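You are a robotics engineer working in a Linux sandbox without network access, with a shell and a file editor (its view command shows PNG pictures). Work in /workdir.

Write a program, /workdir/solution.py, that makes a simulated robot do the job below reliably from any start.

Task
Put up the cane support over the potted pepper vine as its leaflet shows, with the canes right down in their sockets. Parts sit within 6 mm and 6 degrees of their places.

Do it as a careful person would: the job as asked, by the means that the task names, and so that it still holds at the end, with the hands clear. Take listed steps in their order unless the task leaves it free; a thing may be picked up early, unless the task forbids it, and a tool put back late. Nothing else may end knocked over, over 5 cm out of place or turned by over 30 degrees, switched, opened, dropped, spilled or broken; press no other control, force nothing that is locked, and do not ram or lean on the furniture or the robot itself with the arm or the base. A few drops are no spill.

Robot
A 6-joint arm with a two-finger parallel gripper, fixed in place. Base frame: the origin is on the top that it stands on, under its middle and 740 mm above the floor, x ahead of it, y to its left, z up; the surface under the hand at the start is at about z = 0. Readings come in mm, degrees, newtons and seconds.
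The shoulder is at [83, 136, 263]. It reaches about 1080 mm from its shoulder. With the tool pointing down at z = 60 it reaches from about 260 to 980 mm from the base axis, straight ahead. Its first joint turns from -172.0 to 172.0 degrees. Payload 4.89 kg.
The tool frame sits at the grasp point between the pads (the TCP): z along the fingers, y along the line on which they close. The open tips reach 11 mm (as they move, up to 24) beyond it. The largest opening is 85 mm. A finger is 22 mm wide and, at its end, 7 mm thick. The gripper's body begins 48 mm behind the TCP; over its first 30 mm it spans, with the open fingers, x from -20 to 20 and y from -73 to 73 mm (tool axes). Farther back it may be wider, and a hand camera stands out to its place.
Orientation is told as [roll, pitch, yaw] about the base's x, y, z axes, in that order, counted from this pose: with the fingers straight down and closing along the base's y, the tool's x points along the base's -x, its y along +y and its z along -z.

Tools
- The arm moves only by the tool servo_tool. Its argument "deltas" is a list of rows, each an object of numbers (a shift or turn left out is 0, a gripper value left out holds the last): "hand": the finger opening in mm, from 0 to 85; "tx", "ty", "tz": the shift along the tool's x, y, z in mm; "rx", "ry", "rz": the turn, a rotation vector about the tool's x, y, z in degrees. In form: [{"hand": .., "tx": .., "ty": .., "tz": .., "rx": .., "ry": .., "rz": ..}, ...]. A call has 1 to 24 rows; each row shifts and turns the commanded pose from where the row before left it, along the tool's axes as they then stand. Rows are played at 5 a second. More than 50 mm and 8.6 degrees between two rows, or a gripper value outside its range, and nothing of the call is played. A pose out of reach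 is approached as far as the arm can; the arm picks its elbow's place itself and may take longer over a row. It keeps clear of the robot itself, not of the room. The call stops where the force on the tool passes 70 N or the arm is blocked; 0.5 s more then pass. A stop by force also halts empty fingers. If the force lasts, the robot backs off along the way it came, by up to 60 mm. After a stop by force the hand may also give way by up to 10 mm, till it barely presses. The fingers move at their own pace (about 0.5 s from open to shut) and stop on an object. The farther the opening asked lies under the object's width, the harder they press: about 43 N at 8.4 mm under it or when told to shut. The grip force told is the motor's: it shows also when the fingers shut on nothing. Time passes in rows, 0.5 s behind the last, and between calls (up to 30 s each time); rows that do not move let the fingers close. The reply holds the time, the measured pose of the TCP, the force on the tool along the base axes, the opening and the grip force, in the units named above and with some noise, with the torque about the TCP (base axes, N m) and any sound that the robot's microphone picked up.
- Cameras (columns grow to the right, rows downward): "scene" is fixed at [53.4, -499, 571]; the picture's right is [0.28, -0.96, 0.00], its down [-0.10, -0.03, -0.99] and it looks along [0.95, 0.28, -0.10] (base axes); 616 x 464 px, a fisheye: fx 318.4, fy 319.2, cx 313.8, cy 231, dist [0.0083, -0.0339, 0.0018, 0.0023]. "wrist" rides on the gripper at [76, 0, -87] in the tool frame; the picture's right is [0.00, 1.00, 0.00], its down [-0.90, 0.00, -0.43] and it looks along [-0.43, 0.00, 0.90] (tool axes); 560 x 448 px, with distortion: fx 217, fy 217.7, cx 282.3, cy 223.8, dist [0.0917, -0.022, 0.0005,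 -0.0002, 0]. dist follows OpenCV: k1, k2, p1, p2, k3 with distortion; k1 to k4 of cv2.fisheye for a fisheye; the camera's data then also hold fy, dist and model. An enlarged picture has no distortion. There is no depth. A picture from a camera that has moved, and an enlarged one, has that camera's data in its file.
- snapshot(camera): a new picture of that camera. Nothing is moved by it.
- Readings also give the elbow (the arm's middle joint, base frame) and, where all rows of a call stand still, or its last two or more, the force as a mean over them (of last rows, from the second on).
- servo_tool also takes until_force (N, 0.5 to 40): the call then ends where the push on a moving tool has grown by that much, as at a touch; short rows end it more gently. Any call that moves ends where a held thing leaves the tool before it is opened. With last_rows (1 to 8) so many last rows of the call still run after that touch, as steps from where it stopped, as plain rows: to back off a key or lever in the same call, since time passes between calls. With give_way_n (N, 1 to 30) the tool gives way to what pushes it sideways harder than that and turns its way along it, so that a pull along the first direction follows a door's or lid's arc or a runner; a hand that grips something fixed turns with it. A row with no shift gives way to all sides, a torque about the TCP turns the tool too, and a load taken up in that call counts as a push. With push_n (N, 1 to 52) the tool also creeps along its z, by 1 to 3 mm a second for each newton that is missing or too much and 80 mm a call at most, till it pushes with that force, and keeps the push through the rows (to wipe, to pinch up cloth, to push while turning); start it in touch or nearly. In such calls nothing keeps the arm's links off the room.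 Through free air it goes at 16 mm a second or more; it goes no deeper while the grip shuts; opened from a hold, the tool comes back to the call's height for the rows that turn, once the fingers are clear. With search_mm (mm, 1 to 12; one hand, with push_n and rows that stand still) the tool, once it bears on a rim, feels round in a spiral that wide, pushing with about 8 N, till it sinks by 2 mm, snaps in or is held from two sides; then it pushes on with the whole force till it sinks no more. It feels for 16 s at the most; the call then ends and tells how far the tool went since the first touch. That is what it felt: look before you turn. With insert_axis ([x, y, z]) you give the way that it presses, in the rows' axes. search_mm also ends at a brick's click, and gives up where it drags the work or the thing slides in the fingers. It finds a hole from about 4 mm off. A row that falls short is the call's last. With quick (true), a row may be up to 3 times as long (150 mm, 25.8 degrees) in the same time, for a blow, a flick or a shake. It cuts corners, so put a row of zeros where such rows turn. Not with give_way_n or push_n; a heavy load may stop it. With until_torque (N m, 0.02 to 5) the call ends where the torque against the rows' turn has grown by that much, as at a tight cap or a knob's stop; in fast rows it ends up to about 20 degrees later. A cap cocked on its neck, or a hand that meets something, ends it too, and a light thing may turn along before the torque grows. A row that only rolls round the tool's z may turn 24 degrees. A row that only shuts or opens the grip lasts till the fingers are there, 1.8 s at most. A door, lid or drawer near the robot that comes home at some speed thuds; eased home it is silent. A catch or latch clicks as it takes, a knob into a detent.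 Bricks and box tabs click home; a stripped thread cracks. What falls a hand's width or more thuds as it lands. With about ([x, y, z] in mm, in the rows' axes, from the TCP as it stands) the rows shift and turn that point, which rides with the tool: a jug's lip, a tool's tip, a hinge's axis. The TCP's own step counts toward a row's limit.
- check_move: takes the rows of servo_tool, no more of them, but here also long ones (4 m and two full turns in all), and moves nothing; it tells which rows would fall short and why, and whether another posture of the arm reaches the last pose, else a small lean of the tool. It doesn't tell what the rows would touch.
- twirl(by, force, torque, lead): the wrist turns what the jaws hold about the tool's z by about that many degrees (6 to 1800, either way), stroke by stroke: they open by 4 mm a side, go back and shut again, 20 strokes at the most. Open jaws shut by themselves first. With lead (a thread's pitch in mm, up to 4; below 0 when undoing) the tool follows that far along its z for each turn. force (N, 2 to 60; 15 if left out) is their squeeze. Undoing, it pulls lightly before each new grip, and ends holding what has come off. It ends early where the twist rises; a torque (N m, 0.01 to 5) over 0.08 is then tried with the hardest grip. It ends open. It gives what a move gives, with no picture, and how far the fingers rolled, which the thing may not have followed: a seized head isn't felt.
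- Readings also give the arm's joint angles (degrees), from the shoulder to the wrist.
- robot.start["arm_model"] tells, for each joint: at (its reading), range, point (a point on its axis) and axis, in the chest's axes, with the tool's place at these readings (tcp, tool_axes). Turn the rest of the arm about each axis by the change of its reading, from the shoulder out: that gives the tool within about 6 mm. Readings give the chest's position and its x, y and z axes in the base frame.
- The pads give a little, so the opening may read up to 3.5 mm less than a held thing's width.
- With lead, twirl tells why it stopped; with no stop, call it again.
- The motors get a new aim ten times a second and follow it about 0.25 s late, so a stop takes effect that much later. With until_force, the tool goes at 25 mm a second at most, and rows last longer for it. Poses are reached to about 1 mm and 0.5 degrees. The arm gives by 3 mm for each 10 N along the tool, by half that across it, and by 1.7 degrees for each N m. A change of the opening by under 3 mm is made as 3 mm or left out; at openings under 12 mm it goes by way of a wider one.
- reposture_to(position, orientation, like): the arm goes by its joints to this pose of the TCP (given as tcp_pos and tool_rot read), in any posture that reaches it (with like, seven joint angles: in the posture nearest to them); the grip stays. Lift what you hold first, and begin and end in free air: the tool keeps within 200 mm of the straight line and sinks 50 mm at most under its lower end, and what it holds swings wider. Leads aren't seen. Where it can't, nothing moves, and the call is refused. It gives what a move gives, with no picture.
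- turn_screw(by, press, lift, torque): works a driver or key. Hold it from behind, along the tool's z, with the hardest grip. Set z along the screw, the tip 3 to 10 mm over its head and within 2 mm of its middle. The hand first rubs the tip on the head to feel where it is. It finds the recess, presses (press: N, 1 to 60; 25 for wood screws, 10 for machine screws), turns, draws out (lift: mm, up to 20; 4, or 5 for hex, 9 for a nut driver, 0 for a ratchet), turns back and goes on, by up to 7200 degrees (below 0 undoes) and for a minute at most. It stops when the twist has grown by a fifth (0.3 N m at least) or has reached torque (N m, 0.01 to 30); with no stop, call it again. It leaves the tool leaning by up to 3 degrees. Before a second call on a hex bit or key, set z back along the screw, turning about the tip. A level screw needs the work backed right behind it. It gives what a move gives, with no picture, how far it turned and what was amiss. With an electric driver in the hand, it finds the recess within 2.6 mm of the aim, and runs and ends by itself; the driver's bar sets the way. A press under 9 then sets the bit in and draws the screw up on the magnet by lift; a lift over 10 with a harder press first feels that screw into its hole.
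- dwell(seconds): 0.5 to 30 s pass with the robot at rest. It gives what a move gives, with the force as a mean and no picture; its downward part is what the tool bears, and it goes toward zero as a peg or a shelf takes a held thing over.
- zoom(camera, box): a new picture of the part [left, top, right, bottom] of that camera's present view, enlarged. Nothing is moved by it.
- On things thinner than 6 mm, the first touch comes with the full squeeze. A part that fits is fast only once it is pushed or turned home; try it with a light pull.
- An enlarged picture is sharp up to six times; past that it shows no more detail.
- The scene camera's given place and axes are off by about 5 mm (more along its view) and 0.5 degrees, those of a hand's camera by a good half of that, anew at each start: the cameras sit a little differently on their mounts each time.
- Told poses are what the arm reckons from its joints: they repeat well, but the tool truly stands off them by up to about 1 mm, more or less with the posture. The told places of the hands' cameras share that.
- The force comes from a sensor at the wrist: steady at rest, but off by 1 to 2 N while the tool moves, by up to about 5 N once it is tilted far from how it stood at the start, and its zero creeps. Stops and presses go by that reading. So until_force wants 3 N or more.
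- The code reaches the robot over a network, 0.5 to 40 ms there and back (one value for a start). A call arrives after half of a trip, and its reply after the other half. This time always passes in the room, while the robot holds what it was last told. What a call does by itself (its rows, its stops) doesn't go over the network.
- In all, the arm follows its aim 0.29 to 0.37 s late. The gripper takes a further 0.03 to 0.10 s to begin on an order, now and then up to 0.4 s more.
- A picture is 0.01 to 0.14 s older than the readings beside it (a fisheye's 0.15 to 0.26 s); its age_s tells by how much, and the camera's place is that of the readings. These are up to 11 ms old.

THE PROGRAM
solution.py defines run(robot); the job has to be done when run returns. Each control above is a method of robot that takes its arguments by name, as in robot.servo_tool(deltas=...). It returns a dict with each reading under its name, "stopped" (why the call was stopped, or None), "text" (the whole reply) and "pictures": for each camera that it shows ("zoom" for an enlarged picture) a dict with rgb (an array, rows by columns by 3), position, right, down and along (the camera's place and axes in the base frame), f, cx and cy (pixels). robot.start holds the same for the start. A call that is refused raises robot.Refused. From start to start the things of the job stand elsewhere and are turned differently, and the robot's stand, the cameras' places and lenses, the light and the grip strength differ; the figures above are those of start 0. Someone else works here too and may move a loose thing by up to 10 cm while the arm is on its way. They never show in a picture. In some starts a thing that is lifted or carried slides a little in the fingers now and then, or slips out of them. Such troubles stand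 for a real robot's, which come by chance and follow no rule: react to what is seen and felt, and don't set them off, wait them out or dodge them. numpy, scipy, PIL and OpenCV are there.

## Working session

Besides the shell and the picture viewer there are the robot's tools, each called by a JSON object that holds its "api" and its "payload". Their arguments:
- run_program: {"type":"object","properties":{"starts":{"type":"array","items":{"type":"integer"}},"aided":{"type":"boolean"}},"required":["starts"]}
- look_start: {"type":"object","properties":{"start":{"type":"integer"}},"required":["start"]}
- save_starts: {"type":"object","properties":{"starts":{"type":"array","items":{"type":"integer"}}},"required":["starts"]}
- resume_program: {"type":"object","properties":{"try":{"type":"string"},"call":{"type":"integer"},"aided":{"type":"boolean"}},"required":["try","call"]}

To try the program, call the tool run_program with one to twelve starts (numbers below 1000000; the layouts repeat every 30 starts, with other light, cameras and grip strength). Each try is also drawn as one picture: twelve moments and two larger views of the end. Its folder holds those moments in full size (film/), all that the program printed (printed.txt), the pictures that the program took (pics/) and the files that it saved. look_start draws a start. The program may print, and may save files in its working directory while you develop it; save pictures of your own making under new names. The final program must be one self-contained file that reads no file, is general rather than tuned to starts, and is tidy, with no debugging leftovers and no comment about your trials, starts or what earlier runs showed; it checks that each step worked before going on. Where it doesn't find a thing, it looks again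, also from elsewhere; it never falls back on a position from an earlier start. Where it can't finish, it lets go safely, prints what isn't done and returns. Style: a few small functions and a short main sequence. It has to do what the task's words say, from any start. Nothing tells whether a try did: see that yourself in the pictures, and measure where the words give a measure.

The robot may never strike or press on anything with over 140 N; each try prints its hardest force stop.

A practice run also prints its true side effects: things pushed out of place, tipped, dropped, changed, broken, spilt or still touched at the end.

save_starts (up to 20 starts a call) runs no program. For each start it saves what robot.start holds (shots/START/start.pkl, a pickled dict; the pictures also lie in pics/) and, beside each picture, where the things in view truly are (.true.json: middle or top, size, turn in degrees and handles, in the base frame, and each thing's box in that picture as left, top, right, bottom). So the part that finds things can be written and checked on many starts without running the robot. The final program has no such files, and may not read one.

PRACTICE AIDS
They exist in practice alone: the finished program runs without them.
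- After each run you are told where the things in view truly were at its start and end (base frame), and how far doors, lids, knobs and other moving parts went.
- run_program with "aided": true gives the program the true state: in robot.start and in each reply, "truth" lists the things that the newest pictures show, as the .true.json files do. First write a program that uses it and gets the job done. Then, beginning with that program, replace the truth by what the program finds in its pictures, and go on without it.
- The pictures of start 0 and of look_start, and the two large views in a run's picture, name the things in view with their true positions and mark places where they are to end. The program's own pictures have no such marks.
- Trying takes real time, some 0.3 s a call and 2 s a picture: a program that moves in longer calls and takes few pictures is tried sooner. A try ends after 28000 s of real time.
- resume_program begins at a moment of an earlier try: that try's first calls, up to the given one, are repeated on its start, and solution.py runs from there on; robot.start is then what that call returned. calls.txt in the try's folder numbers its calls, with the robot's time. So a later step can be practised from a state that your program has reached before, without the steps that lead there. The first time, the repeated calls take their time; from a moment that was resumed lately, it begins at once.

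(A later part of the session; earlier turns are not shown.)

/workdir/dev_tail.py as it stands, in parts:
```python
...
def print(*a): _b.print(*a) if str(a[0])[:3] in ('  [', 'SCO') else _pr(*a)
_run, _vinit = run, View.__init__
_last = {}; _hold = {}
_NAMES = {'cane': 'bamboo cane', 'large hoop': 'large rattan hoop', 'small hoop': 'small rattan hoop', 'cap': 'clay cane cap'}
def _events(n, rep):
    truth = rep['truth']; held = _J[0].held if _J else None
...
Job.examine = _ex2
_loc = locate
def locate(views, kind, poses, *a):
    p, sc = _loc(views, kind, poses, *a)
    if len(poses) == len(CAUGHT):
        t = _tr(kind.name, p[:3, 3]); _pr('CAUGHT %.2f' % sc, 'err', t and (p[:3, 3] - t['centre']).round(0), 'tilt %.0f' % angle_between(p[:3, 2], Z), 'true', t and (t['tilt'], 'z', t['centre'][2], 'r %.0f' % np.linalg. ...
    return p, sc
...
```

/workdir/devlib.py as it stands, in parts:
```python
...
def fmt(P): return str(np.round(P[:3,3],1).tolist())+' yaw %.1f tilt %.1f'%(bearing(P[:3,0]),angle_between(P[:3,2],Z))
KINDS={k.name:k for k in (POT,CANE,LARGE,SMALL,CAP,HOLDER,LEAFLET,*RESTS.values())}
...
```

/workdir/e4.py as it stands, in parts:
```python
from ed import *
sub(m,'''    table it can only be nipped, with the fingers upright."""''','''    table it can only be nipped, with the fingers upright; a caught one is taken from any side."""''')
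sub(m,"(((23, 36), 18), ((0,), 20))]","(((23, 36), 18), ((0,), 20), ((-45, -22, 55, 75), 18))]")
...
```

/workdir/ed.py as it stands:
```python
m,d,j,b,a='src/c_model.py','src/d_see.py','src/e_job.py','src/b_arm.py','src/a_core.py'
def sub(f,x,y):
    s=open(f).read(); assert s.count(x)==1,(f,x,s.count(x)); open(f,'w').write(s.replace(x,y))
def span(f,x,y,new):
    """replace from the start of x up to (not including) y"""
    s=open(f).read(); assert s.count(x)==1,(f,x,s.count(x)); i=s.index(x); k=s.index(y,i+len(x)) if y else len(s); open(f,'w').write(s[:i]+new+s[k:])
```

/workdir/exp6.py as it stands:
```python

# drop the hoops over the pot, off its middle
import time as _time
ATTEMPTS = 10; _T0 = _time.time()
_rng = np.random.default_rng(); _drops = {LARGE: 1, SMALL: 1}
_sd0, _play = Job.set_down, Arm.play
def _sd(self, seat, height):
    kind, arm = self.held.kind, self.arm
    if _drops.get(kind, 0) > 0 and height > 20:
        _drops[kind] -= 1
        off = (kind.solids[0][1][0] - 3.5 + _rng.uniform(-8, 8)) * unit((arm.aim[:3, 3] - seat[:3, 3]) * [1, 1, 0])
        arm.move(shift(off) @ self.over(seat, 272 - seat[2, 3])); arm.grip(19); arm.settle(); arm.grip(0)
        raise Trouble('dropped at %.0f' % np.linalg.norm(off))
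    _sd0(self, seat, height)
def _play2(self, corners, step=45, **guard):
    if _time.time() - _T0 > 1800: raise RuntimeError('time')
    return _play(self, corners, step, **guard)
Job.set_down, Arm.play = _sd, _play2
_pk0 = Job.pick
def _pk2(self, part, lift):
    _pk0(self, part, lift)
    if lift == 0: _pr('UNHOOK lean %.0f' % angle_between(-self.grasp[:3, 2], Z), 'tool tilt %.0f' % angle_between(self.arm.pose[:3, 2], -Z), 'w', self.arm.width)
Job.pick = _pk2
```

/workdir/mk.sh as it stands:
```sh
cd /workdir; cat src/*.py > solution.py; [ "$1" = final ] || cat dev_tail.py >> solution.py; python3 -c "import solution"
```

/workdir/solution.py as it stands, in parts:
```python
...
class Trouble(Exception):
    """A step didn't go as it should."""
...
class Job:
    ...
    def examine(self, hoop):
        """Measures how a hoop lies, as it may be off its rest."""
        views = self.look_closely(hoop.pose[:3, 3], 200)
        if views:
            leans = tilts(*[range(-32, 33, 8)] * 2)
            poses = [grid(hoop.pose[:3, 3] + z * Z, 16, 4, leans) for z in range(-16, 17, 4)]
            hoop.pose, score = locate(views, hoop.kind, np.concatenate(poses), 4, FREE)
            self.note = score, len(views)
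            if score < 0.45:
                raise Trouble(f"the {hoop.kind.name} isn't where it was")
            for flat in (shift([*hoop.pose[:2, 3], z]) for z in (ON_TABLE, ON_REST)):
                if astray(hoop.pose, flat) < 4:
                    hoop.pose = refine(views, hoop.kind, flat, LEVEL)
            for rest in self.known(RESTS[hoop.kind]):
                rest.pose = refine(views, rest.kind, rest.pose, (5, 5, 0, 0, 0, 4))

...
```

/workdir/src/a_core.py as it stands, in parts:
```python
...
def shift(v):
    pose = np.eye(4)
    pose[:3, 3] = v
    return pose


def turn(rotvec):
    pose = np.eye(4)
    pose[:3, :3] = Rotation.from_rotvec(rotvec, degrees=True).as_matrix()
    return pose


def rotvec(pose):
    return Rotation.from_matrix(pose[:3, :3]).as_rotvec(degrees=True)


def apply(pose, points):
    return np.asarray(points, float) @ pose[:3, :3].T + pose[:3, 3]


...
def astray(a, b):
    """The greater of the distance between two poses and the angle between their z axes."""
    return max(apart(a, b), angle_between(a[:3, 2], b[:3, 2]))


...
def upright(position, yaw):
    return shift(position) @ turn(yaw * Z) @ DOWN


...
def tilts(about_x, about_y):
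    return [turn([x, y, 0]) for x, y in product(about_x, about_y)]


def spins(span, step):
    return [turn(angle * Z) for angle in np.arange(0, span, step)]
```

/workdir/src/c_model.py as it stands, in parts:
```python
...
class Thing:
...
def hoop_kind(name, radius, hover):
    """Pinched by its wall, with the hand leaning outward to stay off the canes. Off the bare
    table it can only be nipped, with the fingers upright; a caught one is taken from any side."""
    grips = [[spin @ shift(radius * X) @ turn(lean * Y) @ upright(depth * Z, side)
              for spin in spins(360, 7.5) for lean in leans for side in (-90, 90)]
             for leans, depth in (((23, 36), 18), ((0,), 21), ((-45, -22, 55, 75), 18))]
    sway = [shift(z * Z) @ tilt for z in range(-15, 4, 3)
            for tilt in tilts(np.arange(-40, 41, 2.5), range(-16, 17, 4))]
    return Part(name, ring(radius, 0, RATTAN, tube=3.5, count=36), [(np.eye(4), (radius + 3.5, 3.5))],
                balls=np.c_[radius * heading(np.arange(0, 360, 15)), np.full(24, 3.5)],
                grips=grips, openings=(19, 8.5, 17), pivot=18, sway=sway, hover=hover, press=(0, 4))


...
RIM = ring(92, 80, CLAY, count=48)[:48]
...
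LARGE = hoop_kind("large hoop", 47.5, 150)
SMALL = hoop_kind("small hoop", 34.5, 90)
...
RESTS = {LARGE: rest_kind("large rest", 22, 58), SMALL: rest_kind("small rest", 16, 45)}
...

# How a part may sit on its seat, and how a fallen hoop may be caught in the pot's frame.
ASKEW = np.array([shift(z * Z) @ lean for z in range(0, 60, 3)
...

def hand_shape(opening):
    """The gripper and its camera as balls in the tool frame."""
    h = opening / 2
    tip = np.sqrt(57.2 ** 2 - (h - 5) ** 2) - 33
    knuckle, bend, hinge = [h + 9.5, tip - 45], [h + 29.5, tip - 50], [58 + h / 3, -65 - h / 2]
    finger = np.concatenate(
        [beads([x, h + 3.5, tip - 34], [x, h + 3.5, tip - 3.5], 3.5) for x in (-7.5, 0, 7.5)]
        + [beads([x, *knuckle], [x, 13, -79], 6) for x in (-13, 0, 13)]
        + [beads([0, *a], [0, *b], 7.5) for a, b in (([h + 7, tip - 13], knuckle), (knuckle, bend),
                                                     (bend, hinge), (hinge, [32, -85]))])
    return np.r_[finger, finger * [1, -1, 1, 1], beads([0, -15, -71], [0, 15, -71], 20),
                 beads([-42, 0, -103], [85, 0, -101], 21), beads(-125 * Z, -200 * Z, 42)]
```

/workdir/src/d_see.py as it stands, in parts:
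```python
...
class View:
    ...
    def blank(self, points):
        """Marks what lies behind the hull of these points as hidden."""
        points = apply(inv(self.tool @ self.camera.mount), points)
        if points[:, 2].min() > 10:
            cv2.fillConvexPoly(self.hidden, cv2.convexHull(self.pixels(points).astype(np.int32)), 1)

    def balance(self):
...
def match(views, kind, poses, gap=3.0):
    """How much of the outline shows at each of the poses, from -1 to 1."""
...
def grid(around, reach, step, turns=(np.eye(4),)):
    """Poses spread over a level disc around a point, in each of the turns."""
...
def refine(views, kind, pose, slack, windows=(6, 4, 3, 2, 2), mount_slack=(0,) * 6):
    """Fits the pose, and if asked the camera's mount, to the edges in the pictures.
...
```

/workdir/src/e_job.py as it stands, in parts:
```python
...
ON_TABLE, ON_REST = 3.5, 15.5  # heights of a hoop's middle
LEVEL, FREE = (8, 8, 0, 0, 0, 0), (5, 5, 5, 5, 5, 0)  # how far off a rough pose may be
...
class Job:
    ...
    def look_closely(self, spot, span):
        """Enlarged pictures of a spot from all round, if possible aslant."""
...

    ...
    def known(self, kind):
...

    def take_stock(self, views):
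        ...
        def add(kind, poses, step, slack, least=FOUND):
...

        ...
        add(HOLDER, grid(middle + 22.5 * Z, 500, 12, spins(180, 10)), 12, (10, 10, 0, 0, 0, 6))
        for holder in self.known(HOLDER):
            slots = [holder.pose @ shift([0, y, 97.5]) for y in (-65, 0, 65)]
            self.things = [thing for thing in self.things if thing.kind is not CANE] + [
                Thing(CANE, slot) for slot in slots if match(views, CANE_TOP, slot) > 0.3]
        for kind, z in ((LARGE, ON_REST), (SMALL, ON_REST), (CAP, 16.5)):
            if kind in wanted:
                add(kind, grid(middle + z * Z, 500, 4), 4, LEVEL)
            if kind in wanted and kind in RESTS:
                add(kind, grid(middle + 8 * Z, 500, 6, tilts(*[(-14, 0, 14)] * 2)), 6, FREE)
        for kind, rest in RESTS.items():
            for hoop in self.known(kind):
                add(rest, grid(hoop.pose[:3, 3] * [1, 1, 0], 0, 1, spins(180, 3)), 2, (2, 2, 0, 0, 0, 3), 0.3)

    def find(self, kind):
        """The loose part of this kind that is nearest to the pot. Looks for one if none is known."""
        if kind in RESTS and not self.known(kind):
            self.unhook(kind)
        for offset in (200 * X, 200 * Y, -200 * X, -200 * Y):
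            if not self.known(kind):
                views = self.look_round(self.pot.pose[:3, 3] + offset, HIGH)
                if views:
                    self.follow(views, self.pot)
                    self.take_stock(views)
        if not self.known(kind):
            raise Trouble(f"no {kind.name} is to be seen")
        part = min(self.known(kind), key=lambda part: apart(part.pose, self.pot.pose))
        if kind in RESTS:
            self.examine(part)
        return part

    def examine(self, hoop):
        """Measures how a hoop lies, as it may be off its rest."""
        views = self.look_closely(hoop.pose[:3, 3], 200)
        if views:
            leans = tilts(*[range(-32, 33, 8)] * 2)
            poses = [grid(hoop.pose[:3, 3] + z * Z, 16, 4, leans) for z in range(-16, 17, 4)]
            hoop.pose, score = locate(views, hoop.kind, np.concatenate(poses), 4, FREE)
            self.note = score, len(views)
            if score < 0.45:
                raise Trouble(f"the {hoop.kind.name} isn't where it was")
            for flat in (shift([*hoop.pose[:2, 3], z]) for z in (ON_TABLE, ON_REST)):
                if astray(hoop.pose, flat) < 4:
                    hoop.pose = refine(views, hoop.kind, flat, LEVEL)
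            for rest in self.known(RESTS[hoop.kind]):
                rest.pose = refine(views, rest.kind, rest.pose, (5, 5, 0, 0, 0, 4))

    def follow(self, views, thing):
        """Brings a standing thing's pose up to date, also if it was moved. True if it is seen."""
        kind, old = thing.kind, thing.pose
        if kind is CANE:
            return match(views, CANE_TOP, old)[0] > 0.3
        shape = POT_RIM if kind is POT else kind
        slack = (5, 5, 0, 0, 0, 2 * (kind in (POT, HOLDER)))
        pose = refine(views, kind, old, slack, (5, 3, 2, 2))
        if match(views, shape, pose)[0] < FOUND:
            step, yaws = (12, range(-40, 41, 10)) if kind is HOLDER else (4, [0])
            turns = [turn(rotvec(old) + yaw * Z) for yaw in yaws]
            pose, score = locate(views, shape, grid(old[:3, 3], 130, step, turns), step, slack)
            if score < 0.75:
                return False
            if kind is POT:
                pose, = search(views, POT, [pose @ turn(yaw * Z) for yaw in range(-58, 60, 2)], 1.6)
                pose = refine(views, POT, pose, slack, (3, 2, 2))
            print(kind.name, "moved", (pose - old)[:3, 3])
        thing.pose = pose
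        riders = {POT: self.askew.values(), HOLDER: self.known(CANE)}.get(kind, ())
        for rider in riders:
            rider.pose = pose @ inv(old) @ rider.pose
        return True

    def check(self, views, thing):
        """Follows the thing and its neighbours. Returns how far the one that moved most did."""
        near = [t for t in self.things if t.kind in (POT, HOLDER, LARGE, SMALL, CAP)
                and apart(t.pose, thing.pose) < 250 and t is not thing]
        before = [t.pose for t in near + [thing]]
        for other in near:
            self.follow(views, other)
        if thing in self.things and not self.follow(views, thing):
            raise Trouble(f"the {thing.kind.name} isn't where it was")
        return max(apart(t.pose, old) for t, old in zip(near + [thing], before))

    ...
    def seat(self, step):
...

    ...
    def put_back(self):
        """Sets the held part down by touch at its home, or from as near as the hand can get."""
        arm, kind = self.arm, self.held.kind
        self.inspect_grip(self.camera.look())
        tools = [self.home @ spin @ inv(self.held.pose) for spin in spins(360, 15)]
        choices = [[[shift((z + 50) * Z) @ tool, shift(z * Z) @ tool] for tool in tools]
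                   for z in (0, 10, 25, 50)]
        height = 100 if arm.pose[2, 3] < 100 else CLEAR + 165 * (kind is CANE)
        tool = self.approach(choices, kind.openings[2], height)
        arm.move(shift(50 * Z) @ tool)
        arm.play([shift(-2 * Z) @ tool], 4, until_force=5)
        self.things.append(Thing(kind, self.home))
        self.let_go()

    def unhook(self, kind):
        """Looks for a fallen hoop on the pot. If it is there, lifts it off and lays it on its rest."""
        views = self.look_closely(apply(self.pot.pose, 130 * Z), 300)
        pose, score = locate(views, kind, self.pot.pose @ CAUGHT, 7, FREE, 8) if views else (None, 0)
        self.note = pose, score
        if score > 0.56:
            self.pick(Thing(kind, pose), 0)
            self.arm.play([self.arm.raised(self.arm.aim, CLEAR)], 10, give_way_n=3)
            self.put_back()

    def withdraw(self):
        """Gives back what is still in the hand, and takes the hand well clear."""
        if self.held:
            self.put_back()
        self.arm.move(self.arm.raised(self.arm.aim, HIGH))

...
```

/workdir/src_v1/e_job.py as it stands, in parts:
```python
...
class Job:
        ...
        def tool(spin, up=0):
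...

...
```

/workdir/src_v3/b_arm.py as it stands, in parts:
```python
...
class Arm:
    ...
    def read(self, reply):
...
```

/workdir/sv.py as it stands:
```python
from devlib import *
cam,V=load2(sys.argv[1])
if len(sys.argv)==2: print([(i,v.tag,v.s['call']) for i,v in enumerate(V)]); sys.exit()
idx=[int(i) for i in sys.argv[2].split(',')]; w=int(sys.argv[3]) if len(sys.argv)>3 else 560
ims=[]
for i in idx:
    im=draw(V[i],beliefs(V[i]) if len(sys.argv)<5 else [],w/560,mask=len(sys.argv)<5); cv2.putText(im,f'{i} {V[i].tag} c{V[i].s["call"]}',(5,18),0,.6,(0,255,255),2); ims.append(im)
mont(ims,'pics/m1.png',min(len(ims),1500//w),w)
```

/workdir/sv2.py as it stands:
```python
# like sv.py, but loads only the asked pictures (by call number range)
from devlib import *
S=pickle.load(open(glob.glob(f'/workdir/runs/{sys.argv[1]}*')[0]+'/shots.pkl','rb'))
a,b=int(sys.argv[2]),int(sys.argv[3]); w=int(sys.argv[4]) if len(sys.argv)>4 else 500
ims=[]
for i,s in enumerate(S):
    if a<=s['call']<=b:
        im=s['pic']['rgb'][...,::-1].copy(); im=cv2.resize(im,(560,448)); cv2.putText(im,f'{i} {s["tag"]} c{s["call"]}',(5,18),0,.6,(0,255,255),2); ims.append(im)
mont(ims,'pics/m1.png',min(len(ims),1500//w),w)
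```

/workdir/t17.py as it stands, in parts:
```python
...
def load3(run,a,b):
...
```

{"api": "run_program", "payload": {"starts": [240,241,242,243], "aided": true}}

```text
start 240: the program ran to its end; ended at 630 s after 436 calls; force stops 0; side effects: none; picture: runs/052_start240/film.png
truly, at the start (base frame, mm): pepper vine pot middle [468.0, -354.0, 84.0], turned -180.0 degrees; bamboo cane middle [741.0, -224.0, 120.0], turned -171.0 degrees; bamboo cane middle [751.0, -288.0, 120.0], turned -171.0 degrees; bamboo cane middle [762.0, -352.0, 120.0], turned -171.0 degrees; large rattan hoop middle [288.0, -385.0, 16.0], turned -151.0 degrees; small rattan hoop middle [643.0, -416.0, 16.0], turned 174.0 degrees; clay cane cap middle [572.0, -207.0, 17.0], turned -38.0 degrees; small hoop rest middle [643.0, -416.0, 6.0], turned 174.0 degrees; large hoop rest middle [288.0, -385.0, 6.0], turned -151.0 degrees; cane holder middle [752.0, -288.0, 23.0], turned -171.0 degrees; pepper vine support leaflet middle [214.0, -583.0, 133.0], turned 180.0 degrees
truly, at the end (base frame, mm): pepper vine pot middle [468.0, -354.0, 84.0], turned -180.0 degrees; bamboo cane middle [468.0, -391.0, 142.0], turned 88.0 degrees; bamboo cane middle [500.0, -335.0, 142.0], turned -21.0 degrees; bamboo cane middle [436.0, -336.0, 142.0], turned 75.0 degrees; large rattan hoop middle [468.0, -354.0, 130.0], turned 4.0 degrees; small rattan hoop middle [468.0, -354.0, 189.0], turned -28.0 degrees; clay cane cap middle [467.0, -355.0, 244.0], turned -57.0 degrees
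  [197] INHAND large hoop [-0. 43. 37.] -> [   9. -126.  252.] z 10.0 tilt 7 w 0.0
  [197] Trouble: dropped at 51.
  [233] EXAM z 10.0 tilt 7 rough [ 1. -0.  6.] err [0.1 0.5 0.5] -0.1 match 0.96 views 2
  [247] INHAND large hoop [ -0. -44.  37.] -> [  2. -35.  51.] z 55.0 tilt 27 w 8.1
  [249] INHAND large hoop [  2. -35.  51.] -> [  9. -24.  59.] z 295.0 tilt 38 w 8.4
  [317] INHAND small hoop [ 0. 31. 32.] -> [  18. -174.  230.] z 10.0 tilt 10 w 0.0
  [317] Trouble: dropped at 37.
  [353] EXAM z 10.0 tilt 10 rough [-1.  2.  6.] err [0.1 0.1 0.5] -0.9 match 0.77 views 2
  [436] The cane support is up.
SCORE 6 ['large  r0 z130 t3', 'small  r0 z189 t1']

start 241: the program ran to its end; ended at 1692 s after 952 calls; force stops 0; side effects: none; picture: runs/052_start241/film.png
truly, at the start (base frame, mm): pepper vine pot middle [329.0, -287.0, 84.0], turned -179.0 degrees; bamboo cane middle [609.0, -123.0, 120.0], turned 178.0 degrees; bamboo cane middle [606.0, -188.0, 120.0], turned 178.0 degrees; bamboo cane middle [604.0, -253.0, 120.0], turned 178.0 degrees; large rattan hoop middle [148.0, -274.0, 16.0], turned -151.0 degrees; small rattan hoop middle [354.0, -478.0, 16.0], turned 151.0 degrees; clay cane cap middle [378.0, -74.0, 17.0], turned -138.0 degrees; cane holder middle [607.0, -188.0, 23.0], turned 178.0 degrees; large hoop rest middle [148.0, -274.0, 6.0], turned -151.0 degrees; small hoop rest middle [354.0, -478.0, 6.0], turned 151.0 degrees
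truly, at the end (base frame, mm): pepper vine pot middle [329.0, -287.0, 84.0], turned -179.0 degrees; bamboo cane middle [329.0, -324.0, 142.0], turned 75.0 degrees; bamboo cane middle [296.0, -269.0, 142.0], turned 72.0 degrees; bamboo cane middle [361.0, -268.0, 142.0], turned -24.0 degrees; large rattan hoop middle [420.0, -361.0, 45.0], turned -137.0 degrees; small rattan hoop middle [354.0, -478.0, 16.0], turned 151.0 degrees; clay cane cap middle [378.0, -74.0, 17.0], turned -138.0 degrees
  [205] INHAND large hoop [ 0. 45. 37.] -> [  21. -112.  218.] z 45.0 tilt 59 w 0.0
  [205] Trouble: dropped at 41.
  [248] CAUGHT 0.43 err [-146.   68.   64.] tilt 49 true (59, 'z', 45.0, 'r 117')
  [296] Trouble: no large hoop is to be seen.
  [339] CAUGHT 0.43 err [-145.   66.   65.] tilt 49 true (59, 'z', 45.0, 'r 117')
  [387] Trouble: no large hoop is to be seen.
  [430] CAUGHT 0.44 err [-138.  104.   66.] tilt 51 true (59, 'z', 45.0, 'r 117')
  [478] Trouble: no large hoop is to be seen.
  [521] CAUGHT 0.43 err [-137.  104.   65.] tilt 51 true (59, 'z', 45.0, 'r 117')
  [578] EXAM z 45.0 tilt 59 rough [ 1.  0. -5.] err [ 0.4  0.  -0.8] -0.4 match 0.78 views 2
  [583] Trouble: the large hoop isn't where it was.
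  [626] CAUGHT 0.42 err [-147.   68.   63.] tilt 50 true (59, 'z', 45.0, 'r 117')
  [647] EXAM z 45.0 tilt 59 rough [ -7.   4. -11.] err [ 0.6 -0.3 -0.5] -0.3 match 0.77 views 2
  [656] Trouble: the large hoop isn't where it was.
  [699] CAUGHT 0.45 err [-138.  103.   66.] tilt 51 true (59, 'z', 45.0, 'r 117')
  [747] Trouble: no large hoop is to be seen.
  [790] CAUGHT 0.42 err [-138.  104.   66.] tilt 51 true (59, 'z', 45.0, 'r 117')
  [838] Trouble: no large hoop is to be seen.
  [876] EXAM z 45.0 tilt 59 rough [ 1. -1. -3.] err [ 0.6 -0.1 -0.6] -0.5 match 0.79 views 2
  [881] Trouble: the large hoop isn't where it was.
  [924] CAUGHT 0.43 err [-138.  104.   66.] tilt 51 true (59, 'z', 45.0, 'r 117')
  [945] EXAM z 45.0 tilt 59 rough [ -7.   3. -10.] err [ 0.7 -0.3 -0.5] -0.4 match 0.80 views 2
  [951] Trouble: the large hoop isn't where it was.
  [952] Not in place: large hoop, small hoop, cap.
SCORE 3 ['large  r117 z45 t59', 'small  r193 z16 t0', 'clay c r219 z17 t0']

start 242: the program ran to its end; ended at 1004 s after 570 calls; force stops 0; side effects: none; picture: runs/052_start242/film.png
truly, at the start (base frame, mm): pepper vine pot middle [419.0, -311.0, 84.0], turned 174.0 degrees; bamboo cane middle [631.0, -119.0, 120.0], turned -132.0 degrees; bamboo cane middle [679.0, -163.0, 120.0], turned -132.0 degrees; bamboo cane middle [727.0, -207.0, 120.0], turned -132.0 degrees; large rattan hoop middle [215.0, -312.0, 16.0], turned 165.0 degrees; small rattan hoop middle [496.0, -479.0, 16.0], turned -155.0 degrees; clay cane cap middle [514.0, -129.0, 17.0], turned 73.0 degrees; cane holder middle [679.0, -163.0, 23.0], turned -132.0 degrees; small hoop rest middle [496.0, -479.0, 6.0], turned -155.0 degrees
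truly, at the end (base frame, mm): pepper vine pot middle [419.0, -311.0, 84.0], turned 174.0 degrees; bamboo cane middle [452.0, -295.0, 142.0], turned -6.0 degrees; bamboo cane middle [388.0, -289.0, 142.0], turned 94.0 degrees; bamboo cane middle [415.0, -348.0, 142.0], turned 115.0 degrees; large rattan hoop middle [508.0, -358.0, 49.0], turned -26.0 degrees; small rattan hoop middle [496.0, -479.0, 16.0], turned -155.0 degrees; clay cane cap middle [514.0, -129.0, 17.0], turned 73.0 degrees
  [205] INHAND large hoop [ 0. 44. 36.] -> [-11. -87. 224.] z 49.0 tilt 72 w 0.0
  [205] Trouble: dropped at 50.
  [248] CAUGHT 0.41 err [-73.  -6.  56.] tilt 48 true (72, 'z', 49.0, 'r 101')
  [296] Trouble: no large hoop is to be seen.
  [339] CAUGHT 0.40 err [-72.  -4.  58.] tilt 48 true (72, 'z', 49.0, 'r 101')
  [387] Trouble: no large hoop is to be seen.
  [430] CAUGHT 0.39 err [-44.  79.  68.] tilt 54 true (72, 'z', 49.0, 'r 101')
  [478] Trouble: no large hoop is to be seen.
  [521] CAUGHT 0.42 err [-72.  -4.  57.] tilt 48 true (72, 'z', 49.0, 'r 101')
  [569] Trouble: no large hoop is to be seen.
  [570] Not in place: large hoop, small hoop, cap.
SCORE 3 ['large  r101 z49 t72', 'small  r185 z16 t0', 'clay c r205 z17 t0']

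start 243: the program ran to its end; ended at 706 s after 447 calls; force stops 0; side effects: none; picture: runs/052_start243/film.png
truly, at the start (base frame, mm): pepper vine pot middle [417.0, -353.0, 84.0], turned -178.0 degrees; bamboo cane middle [716.0, -322.0, 120.0], turned -174.0 degrees; bamboo cane middle [723.0, -387.0, 120.0], turned -174.0 degrees; bamboo cane middle [730.0, -452.0, 120.0], turned -174.0 degrees; large rattan hoop middle [220.0, -395.0, 16.0], turned -176.0 degrees; small rattan hoop middle [574.0, -462.0, 16.0], turned 168.0 degrees; clay cane cap middle [611.0, -262.0, 17.0], turned 6.0 degrees; small hoop rest middle [574.0, -462.0, 6.0], turned 168.0 degrees; cane holder middle [724.0, -387.0, 23.0], turned -174.0 degrees
truly, at the end (base frame, mm): pepper vine pot middle [552.0, -349.0, 93.0], turned 147.0 degrees; bamboo cane middle [587.0, -343.0, 152.0], turned -74.0 degrees; bamboo cane middle [534.0, -308.0, 146.0], turned -35.0 degrees; bamboo cane middle [529.0, -372.0, 154.0], turned 65.0 degrees; large rattan hoop middle [557.0, -364.0, 135.0], turned -180.0 degrees; small rattan hoop middle [573.0, -463.0, 16.0], turned 169.0 degrees; small hoop rest middle [574.0, -462.0, 6.0], turned 168.0 degrees
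  [200] INHAND large hoop [ -1. -43.  37.] -> [  2.  -3. 183.] z 120.0 tilt 68 w 0.0
  [200] Trouble: dropped at 48.
  [242] CAUGHT 0.65 err [-1. -0.  1.] tilt 68 true (68, 'z', 120.0, 'r 25')
  [256] UNHOOK lean 36 tool tilt 81 w 8.3
  [257] INHAND large hoop [ 1. 38. 47.] -> [92. -2. 22.] z 124.0 tilt 47 w 0.0
  [257] EVENT pepper vine pot [ 417. -353.   84.] -> [ 471. -342.   84.] yaw -178.0 162.0 tilt 0
  [257] STOP stopped in row 12: the held thing left the tool; the commanded pose is [482.1, -323.0, 211.2] 0.0
  [259] GRIPFIT large hoop err [-91.  24.  28.] tilt err 18 match 0.18
  [259] Trouble: there is no room for the hand.
  [274] pot moved [54.4 10.8  0. ]
  [298] CAUGHT 0.74 err [-0.  0. -0.] tilt 47 true (47, 'z', 124.0, 'r 20')
  [312] UNHOOK lean 23 tool tilt 57 w 9.0
  [313] INHAND large hoop [ -1. -42.  37.] -> [-57.  17.  54.] z 144.0 tilt 39 w 0.0
  [313] EVENT pepper vine pot [ 471. -342.   84.] -> [ 530. -349.  102.] yaw 162.0 147.0 tilt 18
  [313] STOP stopped in row 11: the held thing left the tool; the commanded pose is [540.9, -357.8, 221.7] 0.0
  [315] GRIPFIT large hoop err [ 64. -49.   2.] tilt err 17 match 0.25
  [317] INHAND large hoop [-57.  17.  54.] -> [-157.  314.   -5.] z 135.0 tilt 38 w 0.0
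  [317] EVENT pepper vine pot [ 530. -349.  102.] -> [ 552. -349.   93.] yaw 147.0 147.0 tilt 8
  [318] INHAND large hoop [-157.  314.   -5.] -> [-200.  124. -177.] z 135.0 tilt 38 w 0.0
  [319] INHAND large hoop [-200.  124. -177.] -> [-209.   87. -212.] z 135.0 tilt 38 w 0.0
  [338] EXAM z 135.0 tilt 38 rough [-337.  -31. -120.] err [-353.9  -34.3 -107.9] -4.1 match 0.16 views 3
  [338] Trouble: the large hoop isn't where it was.
  [353] pot moved [ 83.5 -10.3   0. ]
  [365] Trouble: the pot can't be seen from two sides.
  [392] Trouble: the pot can't be seen from two sides.
  [419] Trouble: the pot can't be seen from two sides.
  [446] Trouble: the pot can't be seen from two sides.
  [447] Not in place: large hoop, small hoop, cap.
SCORE 0 ['bamboo r36 z152 t16', 'bamboo r45 z146 t6', 'bamboo r33 z154 t19', 'large  r16 z135 t38', 'small  r116 z16 t0', 'clay c r105 z17 t0']
```

```bash
cd /workdir && cat > e9.py <<'E'
from ed import *
sub(m,'''    table it can only be nipped, with the fingers upright; a caught one is taken from any side."""''','''    table it can only be nipped, with the fingers upright."""''')
sub(m,", ((-45, -22, 55, 75), 18))]",")]")
span(m,"# How a part may sit on its seat","\n\ndef hand_shape",'''# How a part may sit over its seat.
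ASKEW = [shift(z * Z) @ lean for z in range(0, 60, 3) for lean in tilts(*[range(-24, 25, 6)] * 2)]


def fallen(hoop):
    """How a hoop may lie or lean with its lowest point on the table."""
    leans = [spin @ turn(slope * Y) for slope in range(6, 80, 12) for spin in spins(360, 20)]
    return [shift((3.5 - apply(lean, hoop.balls[:, :3])[:, 2].min()) * Z) @ lean for lean in leans]
''')
sub(j,'''        if kind in RESTS and not self.known(kind):
            self.unhook(kind)
''','')
span(j,"    def unhook(self","    def withdraw","")
sub(j,'''            if kind in wanted and kind in RESTS:
                add(kind, grid(middle + 8 * Z, 500, 6, tilts(*[(-14, 0, 14)] * 2)), 6, FREE)
''','''            if kind in wanted and kind in RESTS and not self.known(kind):
                add(kind, grid(middle, 560, 8, fallen(kind)), 8, FREE)
''')
sub(j,'''            if score < 0.75:
                return False
''','''            if score < 0.75:
                return match(views, shape, old)[0] > 0.35  # if it is only partly hidden
''')
sub(j,'''        self.things.append(Thing(kind, self.home))
''','')
sub(j,"if thing in self.things and not self.follow(views, thing):","if thing in self.things and not self.follow(views, thing):")
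span('dev_tail.py',"_loc = locate","","")
s=open('exp6.py').read(); s=s[:s.index('_pk0 = Job.pick')].replace("_rng.uniform(-8, 8)","_rng.uniform(0, 25)").replace("{LARGE: 1, SMALL: 1}","{LARGE: 2, SMALL: 1}")
open('exp6.py','w').write(s)
E
python e9.py; cat > t26.py <<'E'
from t17 import *
for run,a,b in (('052_start241',206,222),('052_start242',206,222),('052_start242',249,261),('052_start243',201,217),('049_start222',489,503),('051_start223',268,283)):
    V=[v for v in load3(run,a,b) if v.tool[2,3]>440]; job=Job.__new__(Job); job.things=[Thing(KINDS[n],p) for n,p in V[0].s['things'] if 'hoop' not in n or n[0]!=('s' if run[:3]!='052' else 'l')]; job.pot=job.things[0]; job.fitted=list(range(len(V[0].s['fitted']))); job.askew={}
    kind=LARGE if run[:3]=='052' else SMALL; t0=time.time()
    for v in V: v.blank(apply(job.pot.pose,RIM[:,0]*[1.03,1.03,1])); v.balance()
    p,sc=locate(V,kind,grid(job.pot.pose[:3,3],560,8,fallen(kind)),8,FREE)
    print(run,len(V),fmt(p),'%.2f'%sc,'%.0fs'%(time.time()-t0),[(t['centre'],t['tilt']) for t in V[-1].truth if kind.name[:5]+' rattan' in t['name']])
E
python t26.py
```

```text
052_start241 3 [420.7, -362.0, 43.7] yaw -40.1 tilt 58.8 0.89 43s [([420.0, -361.0, 45.0], 59)]
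052_start242 3 [668.9, -210.4, 42.3] yaw 39.7 tilt 67.6 0.40 45s [([508.0, -358.0, 49.0], 72)]
052_start242 3 [507.3, -359.4, 47.5] yaw -14.5 tilt 72.1 0.99 44s [([508.0, -358.0, 49.0], 72)]
052_start243 3 [578.9, -452.2, 16.0] yaw -20.0 tilt 29.0 0.41 46s [([439.0, -364.0, 120.0], 68)]
049_start222 3 [723.9, -333.5, 38.1] yaw 20.0 tilt 61.0 0.59 47s [([1086.0, 1282.0, -702.0], 79)]
051_start223 3 [164.7, -389.3, 5.3] yaw -60.0 tilt 0.4 1.00 48s [([164.0, -388.0, 4.0], 0)]
```

```bash
cd /workdir && cat > e10.py <<'E'
from ed import *
sub(j,"add(kind, grid(middle, 560, 8, fallen(kind)), 8, FREE)","add(kind, grid(views[0].tool[:3, 3] * [1, 1, 0], 520, 8, fallen(kind)), 8, FREE, 0.7)")
sub(j,'''            if score < 0.45:
                raise Trouble(f"the {hoop.kind.name} isn't where it was")''','''            if score < 0.5:
                raise Trouble(f"the {hoop.kind.name} isn't where it was")''')
E
python e10.py; sh mk.sh; cat exp6.py >> solution.py; python -c "import solution"
```

```text
(no output)
```

{"api": "run_program", "payload": {"starts": [241,242,244,245], "aided": true}}

```text
start 241: the program ran to its end; ended at 1111 s after 474 calls; force stops 0; side effects: none; picture: runs/053_start241/film.png
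truly, at the start (base frame, mm): pepper vine pot middle [329.0, -287.0, 84.0], turned -179.0 degrees; bamboo cane middle [609.0, -123.0, 120.0], turned 178.0 degrees; bamboo cane middle [606.0, -188.0, 120.0], turned 178.0 degrees; bamboo cane middle [604.0, -253.0, 120.0], turned 178.0 degrees; large rattan hoop middle [148.0, -274.0, 16.0], turned -151.0 degrees; small rattan hoop middle [354.0, -478.0, 16.0], turned 151.0 degrees; clay cane cap middle [378.0, -74.0, 17.0], turned -138.0 degrees; cane holder middle [607.0, -188.0, 23.0], turned 178.0 degrees; large hoop rest middle [148.0, -274.0, 6.0], turned -151.0 degrees; small hoop rest middle [354.0, -478.0, 6.0], turned 151.0 degrees
truly, at the end (base frame, mm): pepper vine pot middle [329.0, -287.0, 84.0], turned -179.0 degrees; bamboo cane middle [329.0, -324.0, 142.0], turned 76.0 degrees; bamboo cane middle [296.0, -269.0, 142.0], turned 71.0 degrees; bamboo cane middle [360.0, -267.0, 142.0], turned -34.0 degrees; large rattan hoop middle [353.0, -300.0, 165.0], turned -121.0 degrees; small rattan hoop middle [354.0, -478.0, 16.0], turned 151.0 degrees; clay cane cap middle [378.0, -74.0, 17.0], turned -138.0 degrees; cane holder middle [607.0, -188.0, 23.0], turned 178.0 degrees
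  [205] INHAND large hoop [ 0. 44. 36.] -> [  2.  26. 142.] z 165.0 tilt 79 w 0.0
  [205] Trouble: dropped at 49.
  [282] Trouble: no large hoop is to be seen.
  [359] Trouble: no large hoop is to be seen.
  [436] Trouble: no large hoop is to be seen.
  [474] to_do()[0])
    ~~~~~~~^^^^^^^^^^^^^^^^
  File "solution.py", line 951, in fit
    self.pick(self.find(kind), 60)
              ~~~~~~~~~^^^^^^
  File "solution.py", line 745, in find
    views = self.look_round(self.pot.pose[:3, 3] + offset, HIGH)
  File "solution.py", line 665, in look_round
    arm.move(*route)
    ~~~~~~~~^^^^^^^^
  File "solution.py", line 223, in move
    stopped = self.play(corners, step)
  File "solution.py", line 1143, in _play2
    if _time.time() - _T0 > 1800: raise RuntimeError('time')
                                  ^^^^^^^^^^^^^^^^^^^^^^^^^^
RuntimeError: time

SCORE 3 ['large  r27 z165 t79', 'small  r193 z16 t0', 'clay c r219 z17 t0']

start 242: the program ran to its end; ended at 1086 s after 731 calls; force stops 0; side effects: none; picture: runs/053_start242/film.png
truly, at the start (base frame, mm): pepper vine pot middle [419.0, -311.0, 84.0], turned 174.0 degrees; bamboo cane middle [631.0, -119.0, 120.0], turned -132.0 degrees; bamboo cane middle [679.0, -163.0, 120.0], turned -132.0 degrees; bamboo cane middle [727.0, -207.0, 120.0], turned -132.0 degrees; large rattan hoop middle [215.0, -312.0, 16.0], turned 165.0 degrees; small rattan hoop middle [496.0, -479.0, 16.0], turned -155.0 degrees; clay cane cap middle [514.0, -129.0, 17.0], turned 73.0 degrees; cane holder middle [679.0, -163.0, 23.0], turned -132.0 degrees; small hoop rest middle [496.0, -479.0, 6.0], turned -155.0 degrees
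truly, at the end (base frame, mm): pepper vine pot middle [419.0, -311.0, 84.0], turned 174.0 degrees; bamboo cane middle [453.0, -296.0, 142.0], turned -14.0 degrees; bamboo cane middle [389.0, -289.0, 142.0], turned 89.0 degrees; bamboo cane middle [415.0, -347.0, 142.0], turned 115.0 degrees; large rattan hoop middle [419.0, -311.0, 130.0], turned -179.0 degrees; small rattan hoop middle [419.0, -311.0, 188.0], turned 74.0 degrees; clay cane cap middle [418.0, -311.0, 244.0], turned 42.0 degrees
  [203] INHAND large hoop [ 0. 44. 36.] -> [ -34. -159.  243.] z 4.0 tilt 0 w 0.0
  [203] Trouble: dropped at 68.
  [245] EXAM z 4.0 tilt 0 rough [-5.  0. 12.] err [-0.6  0.4 -0.5] 0.0 match 0.97 views 3
  [261] GRIPFIT large hoop err [ 1. -1.  1.] tilt err 4 match 0.92
  [271] Trouble: there is no room for the hand.
  [342] INHAND large hoop [ 0. 44. 35.] -> [  -1. -161.  243.] z 4.0 tilt 0 w 0.0
  [342] Trouble: dropped at 61.
  [380] EXAM z 4.0 tilt 0 rough [-4.  1. 12.] err [ 0.2  0.1 -0.5] 0.0 match 0.95 views 2
  [406] Trouble: there is no room for the hand.
  [537] INHAND small hoop [ 0. 31. 32.] -> [  -4. -215.  218.] z 4.0 tilt 0 w 0.0
  [537] Trouble: dropped at 49.
  [575] EXAM z 4.0 tilt 0 rough [-5.  1. 12.] err [-0.7  0.  -0.5] 0.0 match 1.00 views 2
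  [599] Trouble: there is no room for the hand.
  [731] The cane support is up.
SCORE 6 ['large  r0 z130 t3', 'small  r0 z188 t0']

start 244: the program ran to its end; ended at 1178 s after 493 calls; force stops 0; side effects: none; picture: runs/053_start244/film.png
truly, at the start (base frame, mm): pepper vine pot middle [464.0, -341.0, 84.0], turned -178.0 degrees; bamboo cane middle [759.0, -245.0, 120.0], turned 173.0 degrees; bamboo cane middle [751.0, -310.0, 120.0], turned 173.0 degrees; bamboo cane middle [743.0, -374.0, 120.0], turned 173.0 degrees; large rattan hoop middle [282.0, -319.0, 16.0], turned -177.0 degrees; small rattan hoop middle [579.0, -515.0, 16.0], turned -157.0 degrees; clay cane cap middle [570.0, -118.0, 17.0], turned 168.0 degrees; pepper vine support leaflet middle [230.0, -572.0, 133.0], turned -180.0 degrees; large hoop rest middle [282.0, -319.0, 6.0], turned -177.0 degrees; small hoop rest middle [579.0, -515.0, 6.0], turned -157.0 degrees
truly, at the end (base frame, mm): pepper vine pot middle [464.0, -341.0, 84.0], turned -178.0 degrees; bamboo cane middle [465.0, -378.0, 142.0], turned 77.0 degrees; bamboo cane middle [431.0, -323.0, 142.0], turned 63.0 degrees; bamboo cane middle [495.0, -321.0, 142.0], turned -32.0 degrees; large rattan hoop middle [378.0, -389.0, 50.0], turned -142.0 degrees; small rattan hoop middle [579.0, -515.0, 16.0], turned -157.0 degrees; clay cane cap middle [570.0, -118.0, 17.0], turned 168.0 degrees; pepper vine support leaflet middle [230.0, -572.0, 133.0], turned -180.0 degrees; large hoop rest middle [282.0, -319.0, 6.0], turned -177.0 degrees
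  [201] INHAND large hoop [ -0. -43.  36.] -> [ -2.  73. 229.] z 50.0 tilt 74 w 0.0
  [201] Trouble: dropped at 58.
  [273] EXAM z 50.0 tilt 74 rough [ 1. -0. -2.] err [6.1 0.6 5.3] -49.1 match 0.37 views 2
  [273] Trouble: the large hoop isn't where it was.
  [345] EXAM z 50.0 tilt 74 rough [ 1. -1. -2.] err [6.8 1.3 4.2] -48.6 match 0.35 views 2
  [345] Trouble: the large hoop isn't where it was.
  [429] EXAM z 50.0 tilt 74 rough [ 2.  3. -2.] err [6.  0.3 5.9] -49.4 match 0.37 views 2
  [429] Trouble: the large hoop isn't where it was.
  [493] EXAM z 50.0 tilt 74 rough [ 1. -0. -1.] err [ 0.7 -0.2 -1.2] 0.3 match 0.37 views 2
  [493] try: _ex(self, hoop)
         ~~~^^^^^^^^^^^^
  File "solution.py", line 758, in examine
    views = self.look_closely(hoop.pose[:3, 3], 200)
  File "solution.py", line 671, in look_closely
    views = self.look_round(spot, 200, lean=25, span=span)
  File "solution.py", line 665, in look_round
    arm.move(*route)
    ~~~~~~~~^^^^^^^^
  File "solution.py", line 223, in move
    stopped = self.play(corners, step)
  File "solution.py", line 1143, in _play2
    if _time.time() - _T0 > 1800: raise RuntimeError('time')
                                  ^^^^^^^^^^^^^^^^^^^^^^^^^^
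RuntimeError: time

SCORE 3 ['large  r98 z50 t74', 'small  r209 z16 t0', 'clay c r247 z17 t0']

start 245: the program ran to its end; ended at 1198 s after 526 calls; force stops 0; side effects: none; picture: runs/053_start245/film.png
truly, at the start (base frame, mm): pepper vine pot middle [461.0, -251.0, 84.0], turned 177.0 degrees; bamboo cane middle [728.0, -228.0, 120.0], turned -155.0 degrees; bamboo cane middle [755.0, -287.0, 120.0], turned -155.0 degrees; bamboo cane middle [783.0, -346.0, 120.0], turned -155.0 degrees; large rattan hoop middle [264.0, -286.0, 16.0], turned 178.0 degrees; small rattan hoop middle [615.0, -377.0, 16.0], turned -179.0 degrees; clay cane cap middle [626.0, -175.0, 17.0], turned -150.0 degrees; pepper vine support leaflet middle [219.0, -526.0, 133.0], turned 177.0 degrees; large hoop rest middle [264.0, -286.0, 6.0], turned 178.0 degrees
truly, at the end (base frame, mm): pepper vine pot middle [461.0, -251.0, 84.0], turned 177.0 degrees; bamboo cane middle [494.0, -233.0, 142.0], turned -24.0 degrees; bamboo cane middle [428.0, -231.0, 142.0], turned 87.0 degrees; bamboo cane middle [460.0, -288.0, 142.0], turned 103.0 degrees; large rattan hoop middle [436.0, -243.0, 212.0], turned -85.0 degrees; small rattan hoop middle [614.0, -380.0, 16.0], turned 176.0 degrees; clay cane cap middle [626.0, -175.0, 17.0], turned -150.0 degrees; small hoop rest middle [615.0, -377.0, 6.0], turned -179.0 degrees; cane holder middle [756.0, -288.0, 23.0], turned -155.0 degrees; large hoop rest middle [264.0, -286.0, 6.0], turned 178.0 degrees
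  [198] INHAND large hoop [-0. 44. 36.] -> [  12. -142.  241.] z 15.0 tilt 14 w 0.0
  [198] Trouble: dropped at 62.
  [240] EXAM z 15.0 tilt 14 rough [-0. -1.  0.] err [0.1 0.  1.4] -0.3 match 0.77 views 3
  [265] INHAND large hoop [  0. -35.  50.] -> [-14. -20. 116.] z 212.0 tilt 80 w 0.0
  [265] Trouble: dropped at 55.
  [342] Trouble: no large hoop is to be seen.
  [419] Trouble: no large hoop is to be seen.
  [496] Trouble: no large hoop is to be seen.
  [526] to_do()[0])
    ~~~~~~~^^^^^^^^^^^^^^^^
  File "solution.py", line 951, in fit
    self.pick(self.find(kind), 60)
              ~~~~~~~~~^^^^^^
  File "solution.py", line 745, in find
    views = self.look_round(self.pot.pose[:3, 3] + offset, HIGH)
  File "solution.py", line 665, in look_round
    arm.move(*route)
    ~~~~~~~~^^^^^^^^
  File "solution.py", line 223, in move
    stopped = self.play(corners, step)
  File "solution.py", line 1143, in _play2
    if _time.time() - _T0 > 1800: raise RuntimeError('time')
                                  ^^^^^^^^^^^^^^^^^^^^^^^^^^
RuntimeError: time

SCORE 3 ['large  r26 z212 t80', 'small  r200 z16 t0', 'clay c r182 z17 t0']
```

```bash
cd /workdir; cat > e11.py <<'E'
from ed import *
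span(j,"    def examine(self","    def follow",'''    def examine(self, hoop):
        """Measures from near by how a hoop lies, as it may be off its rest."""
        kind, spot = hoop.kind, hoop.pose[:3, 3]
        views = self.look_closely(spot, 200)
        if not views:
            return
        leans = [turn(rotvec(hoop.pose)) @ lean for lean in tilts(*[range(-24, 25, 8)] * 2)]
        poses = np.concatenate([grid(spot + z * Z, 16, 4, leans) for z in range(-16, 17, 4)])
        pose, score = locate(views, kind, poses, 4, FREE)
        self.note = score, len(views)
        if score > 0.5:
            hoop.pose = pose
        for flat in (shift([*hoop.pose[:2, 3], z]) for z in (ON_TABLE, ON_REST)):
            if astray(hoop.pose, flat) < 4:
                hoop.pose = refine(views, kind, flat, LEVEL)
        for rest in self.known(RESTS[kind]):
            rest.pose = refine(views, rest.kind, rest.pose, (5, 5, 0, 0, 0, 4))

''')
E
python e11.py; sh mk.sh; python sv2.py 053_start244 262 275 500
```

```text
(no output)
```

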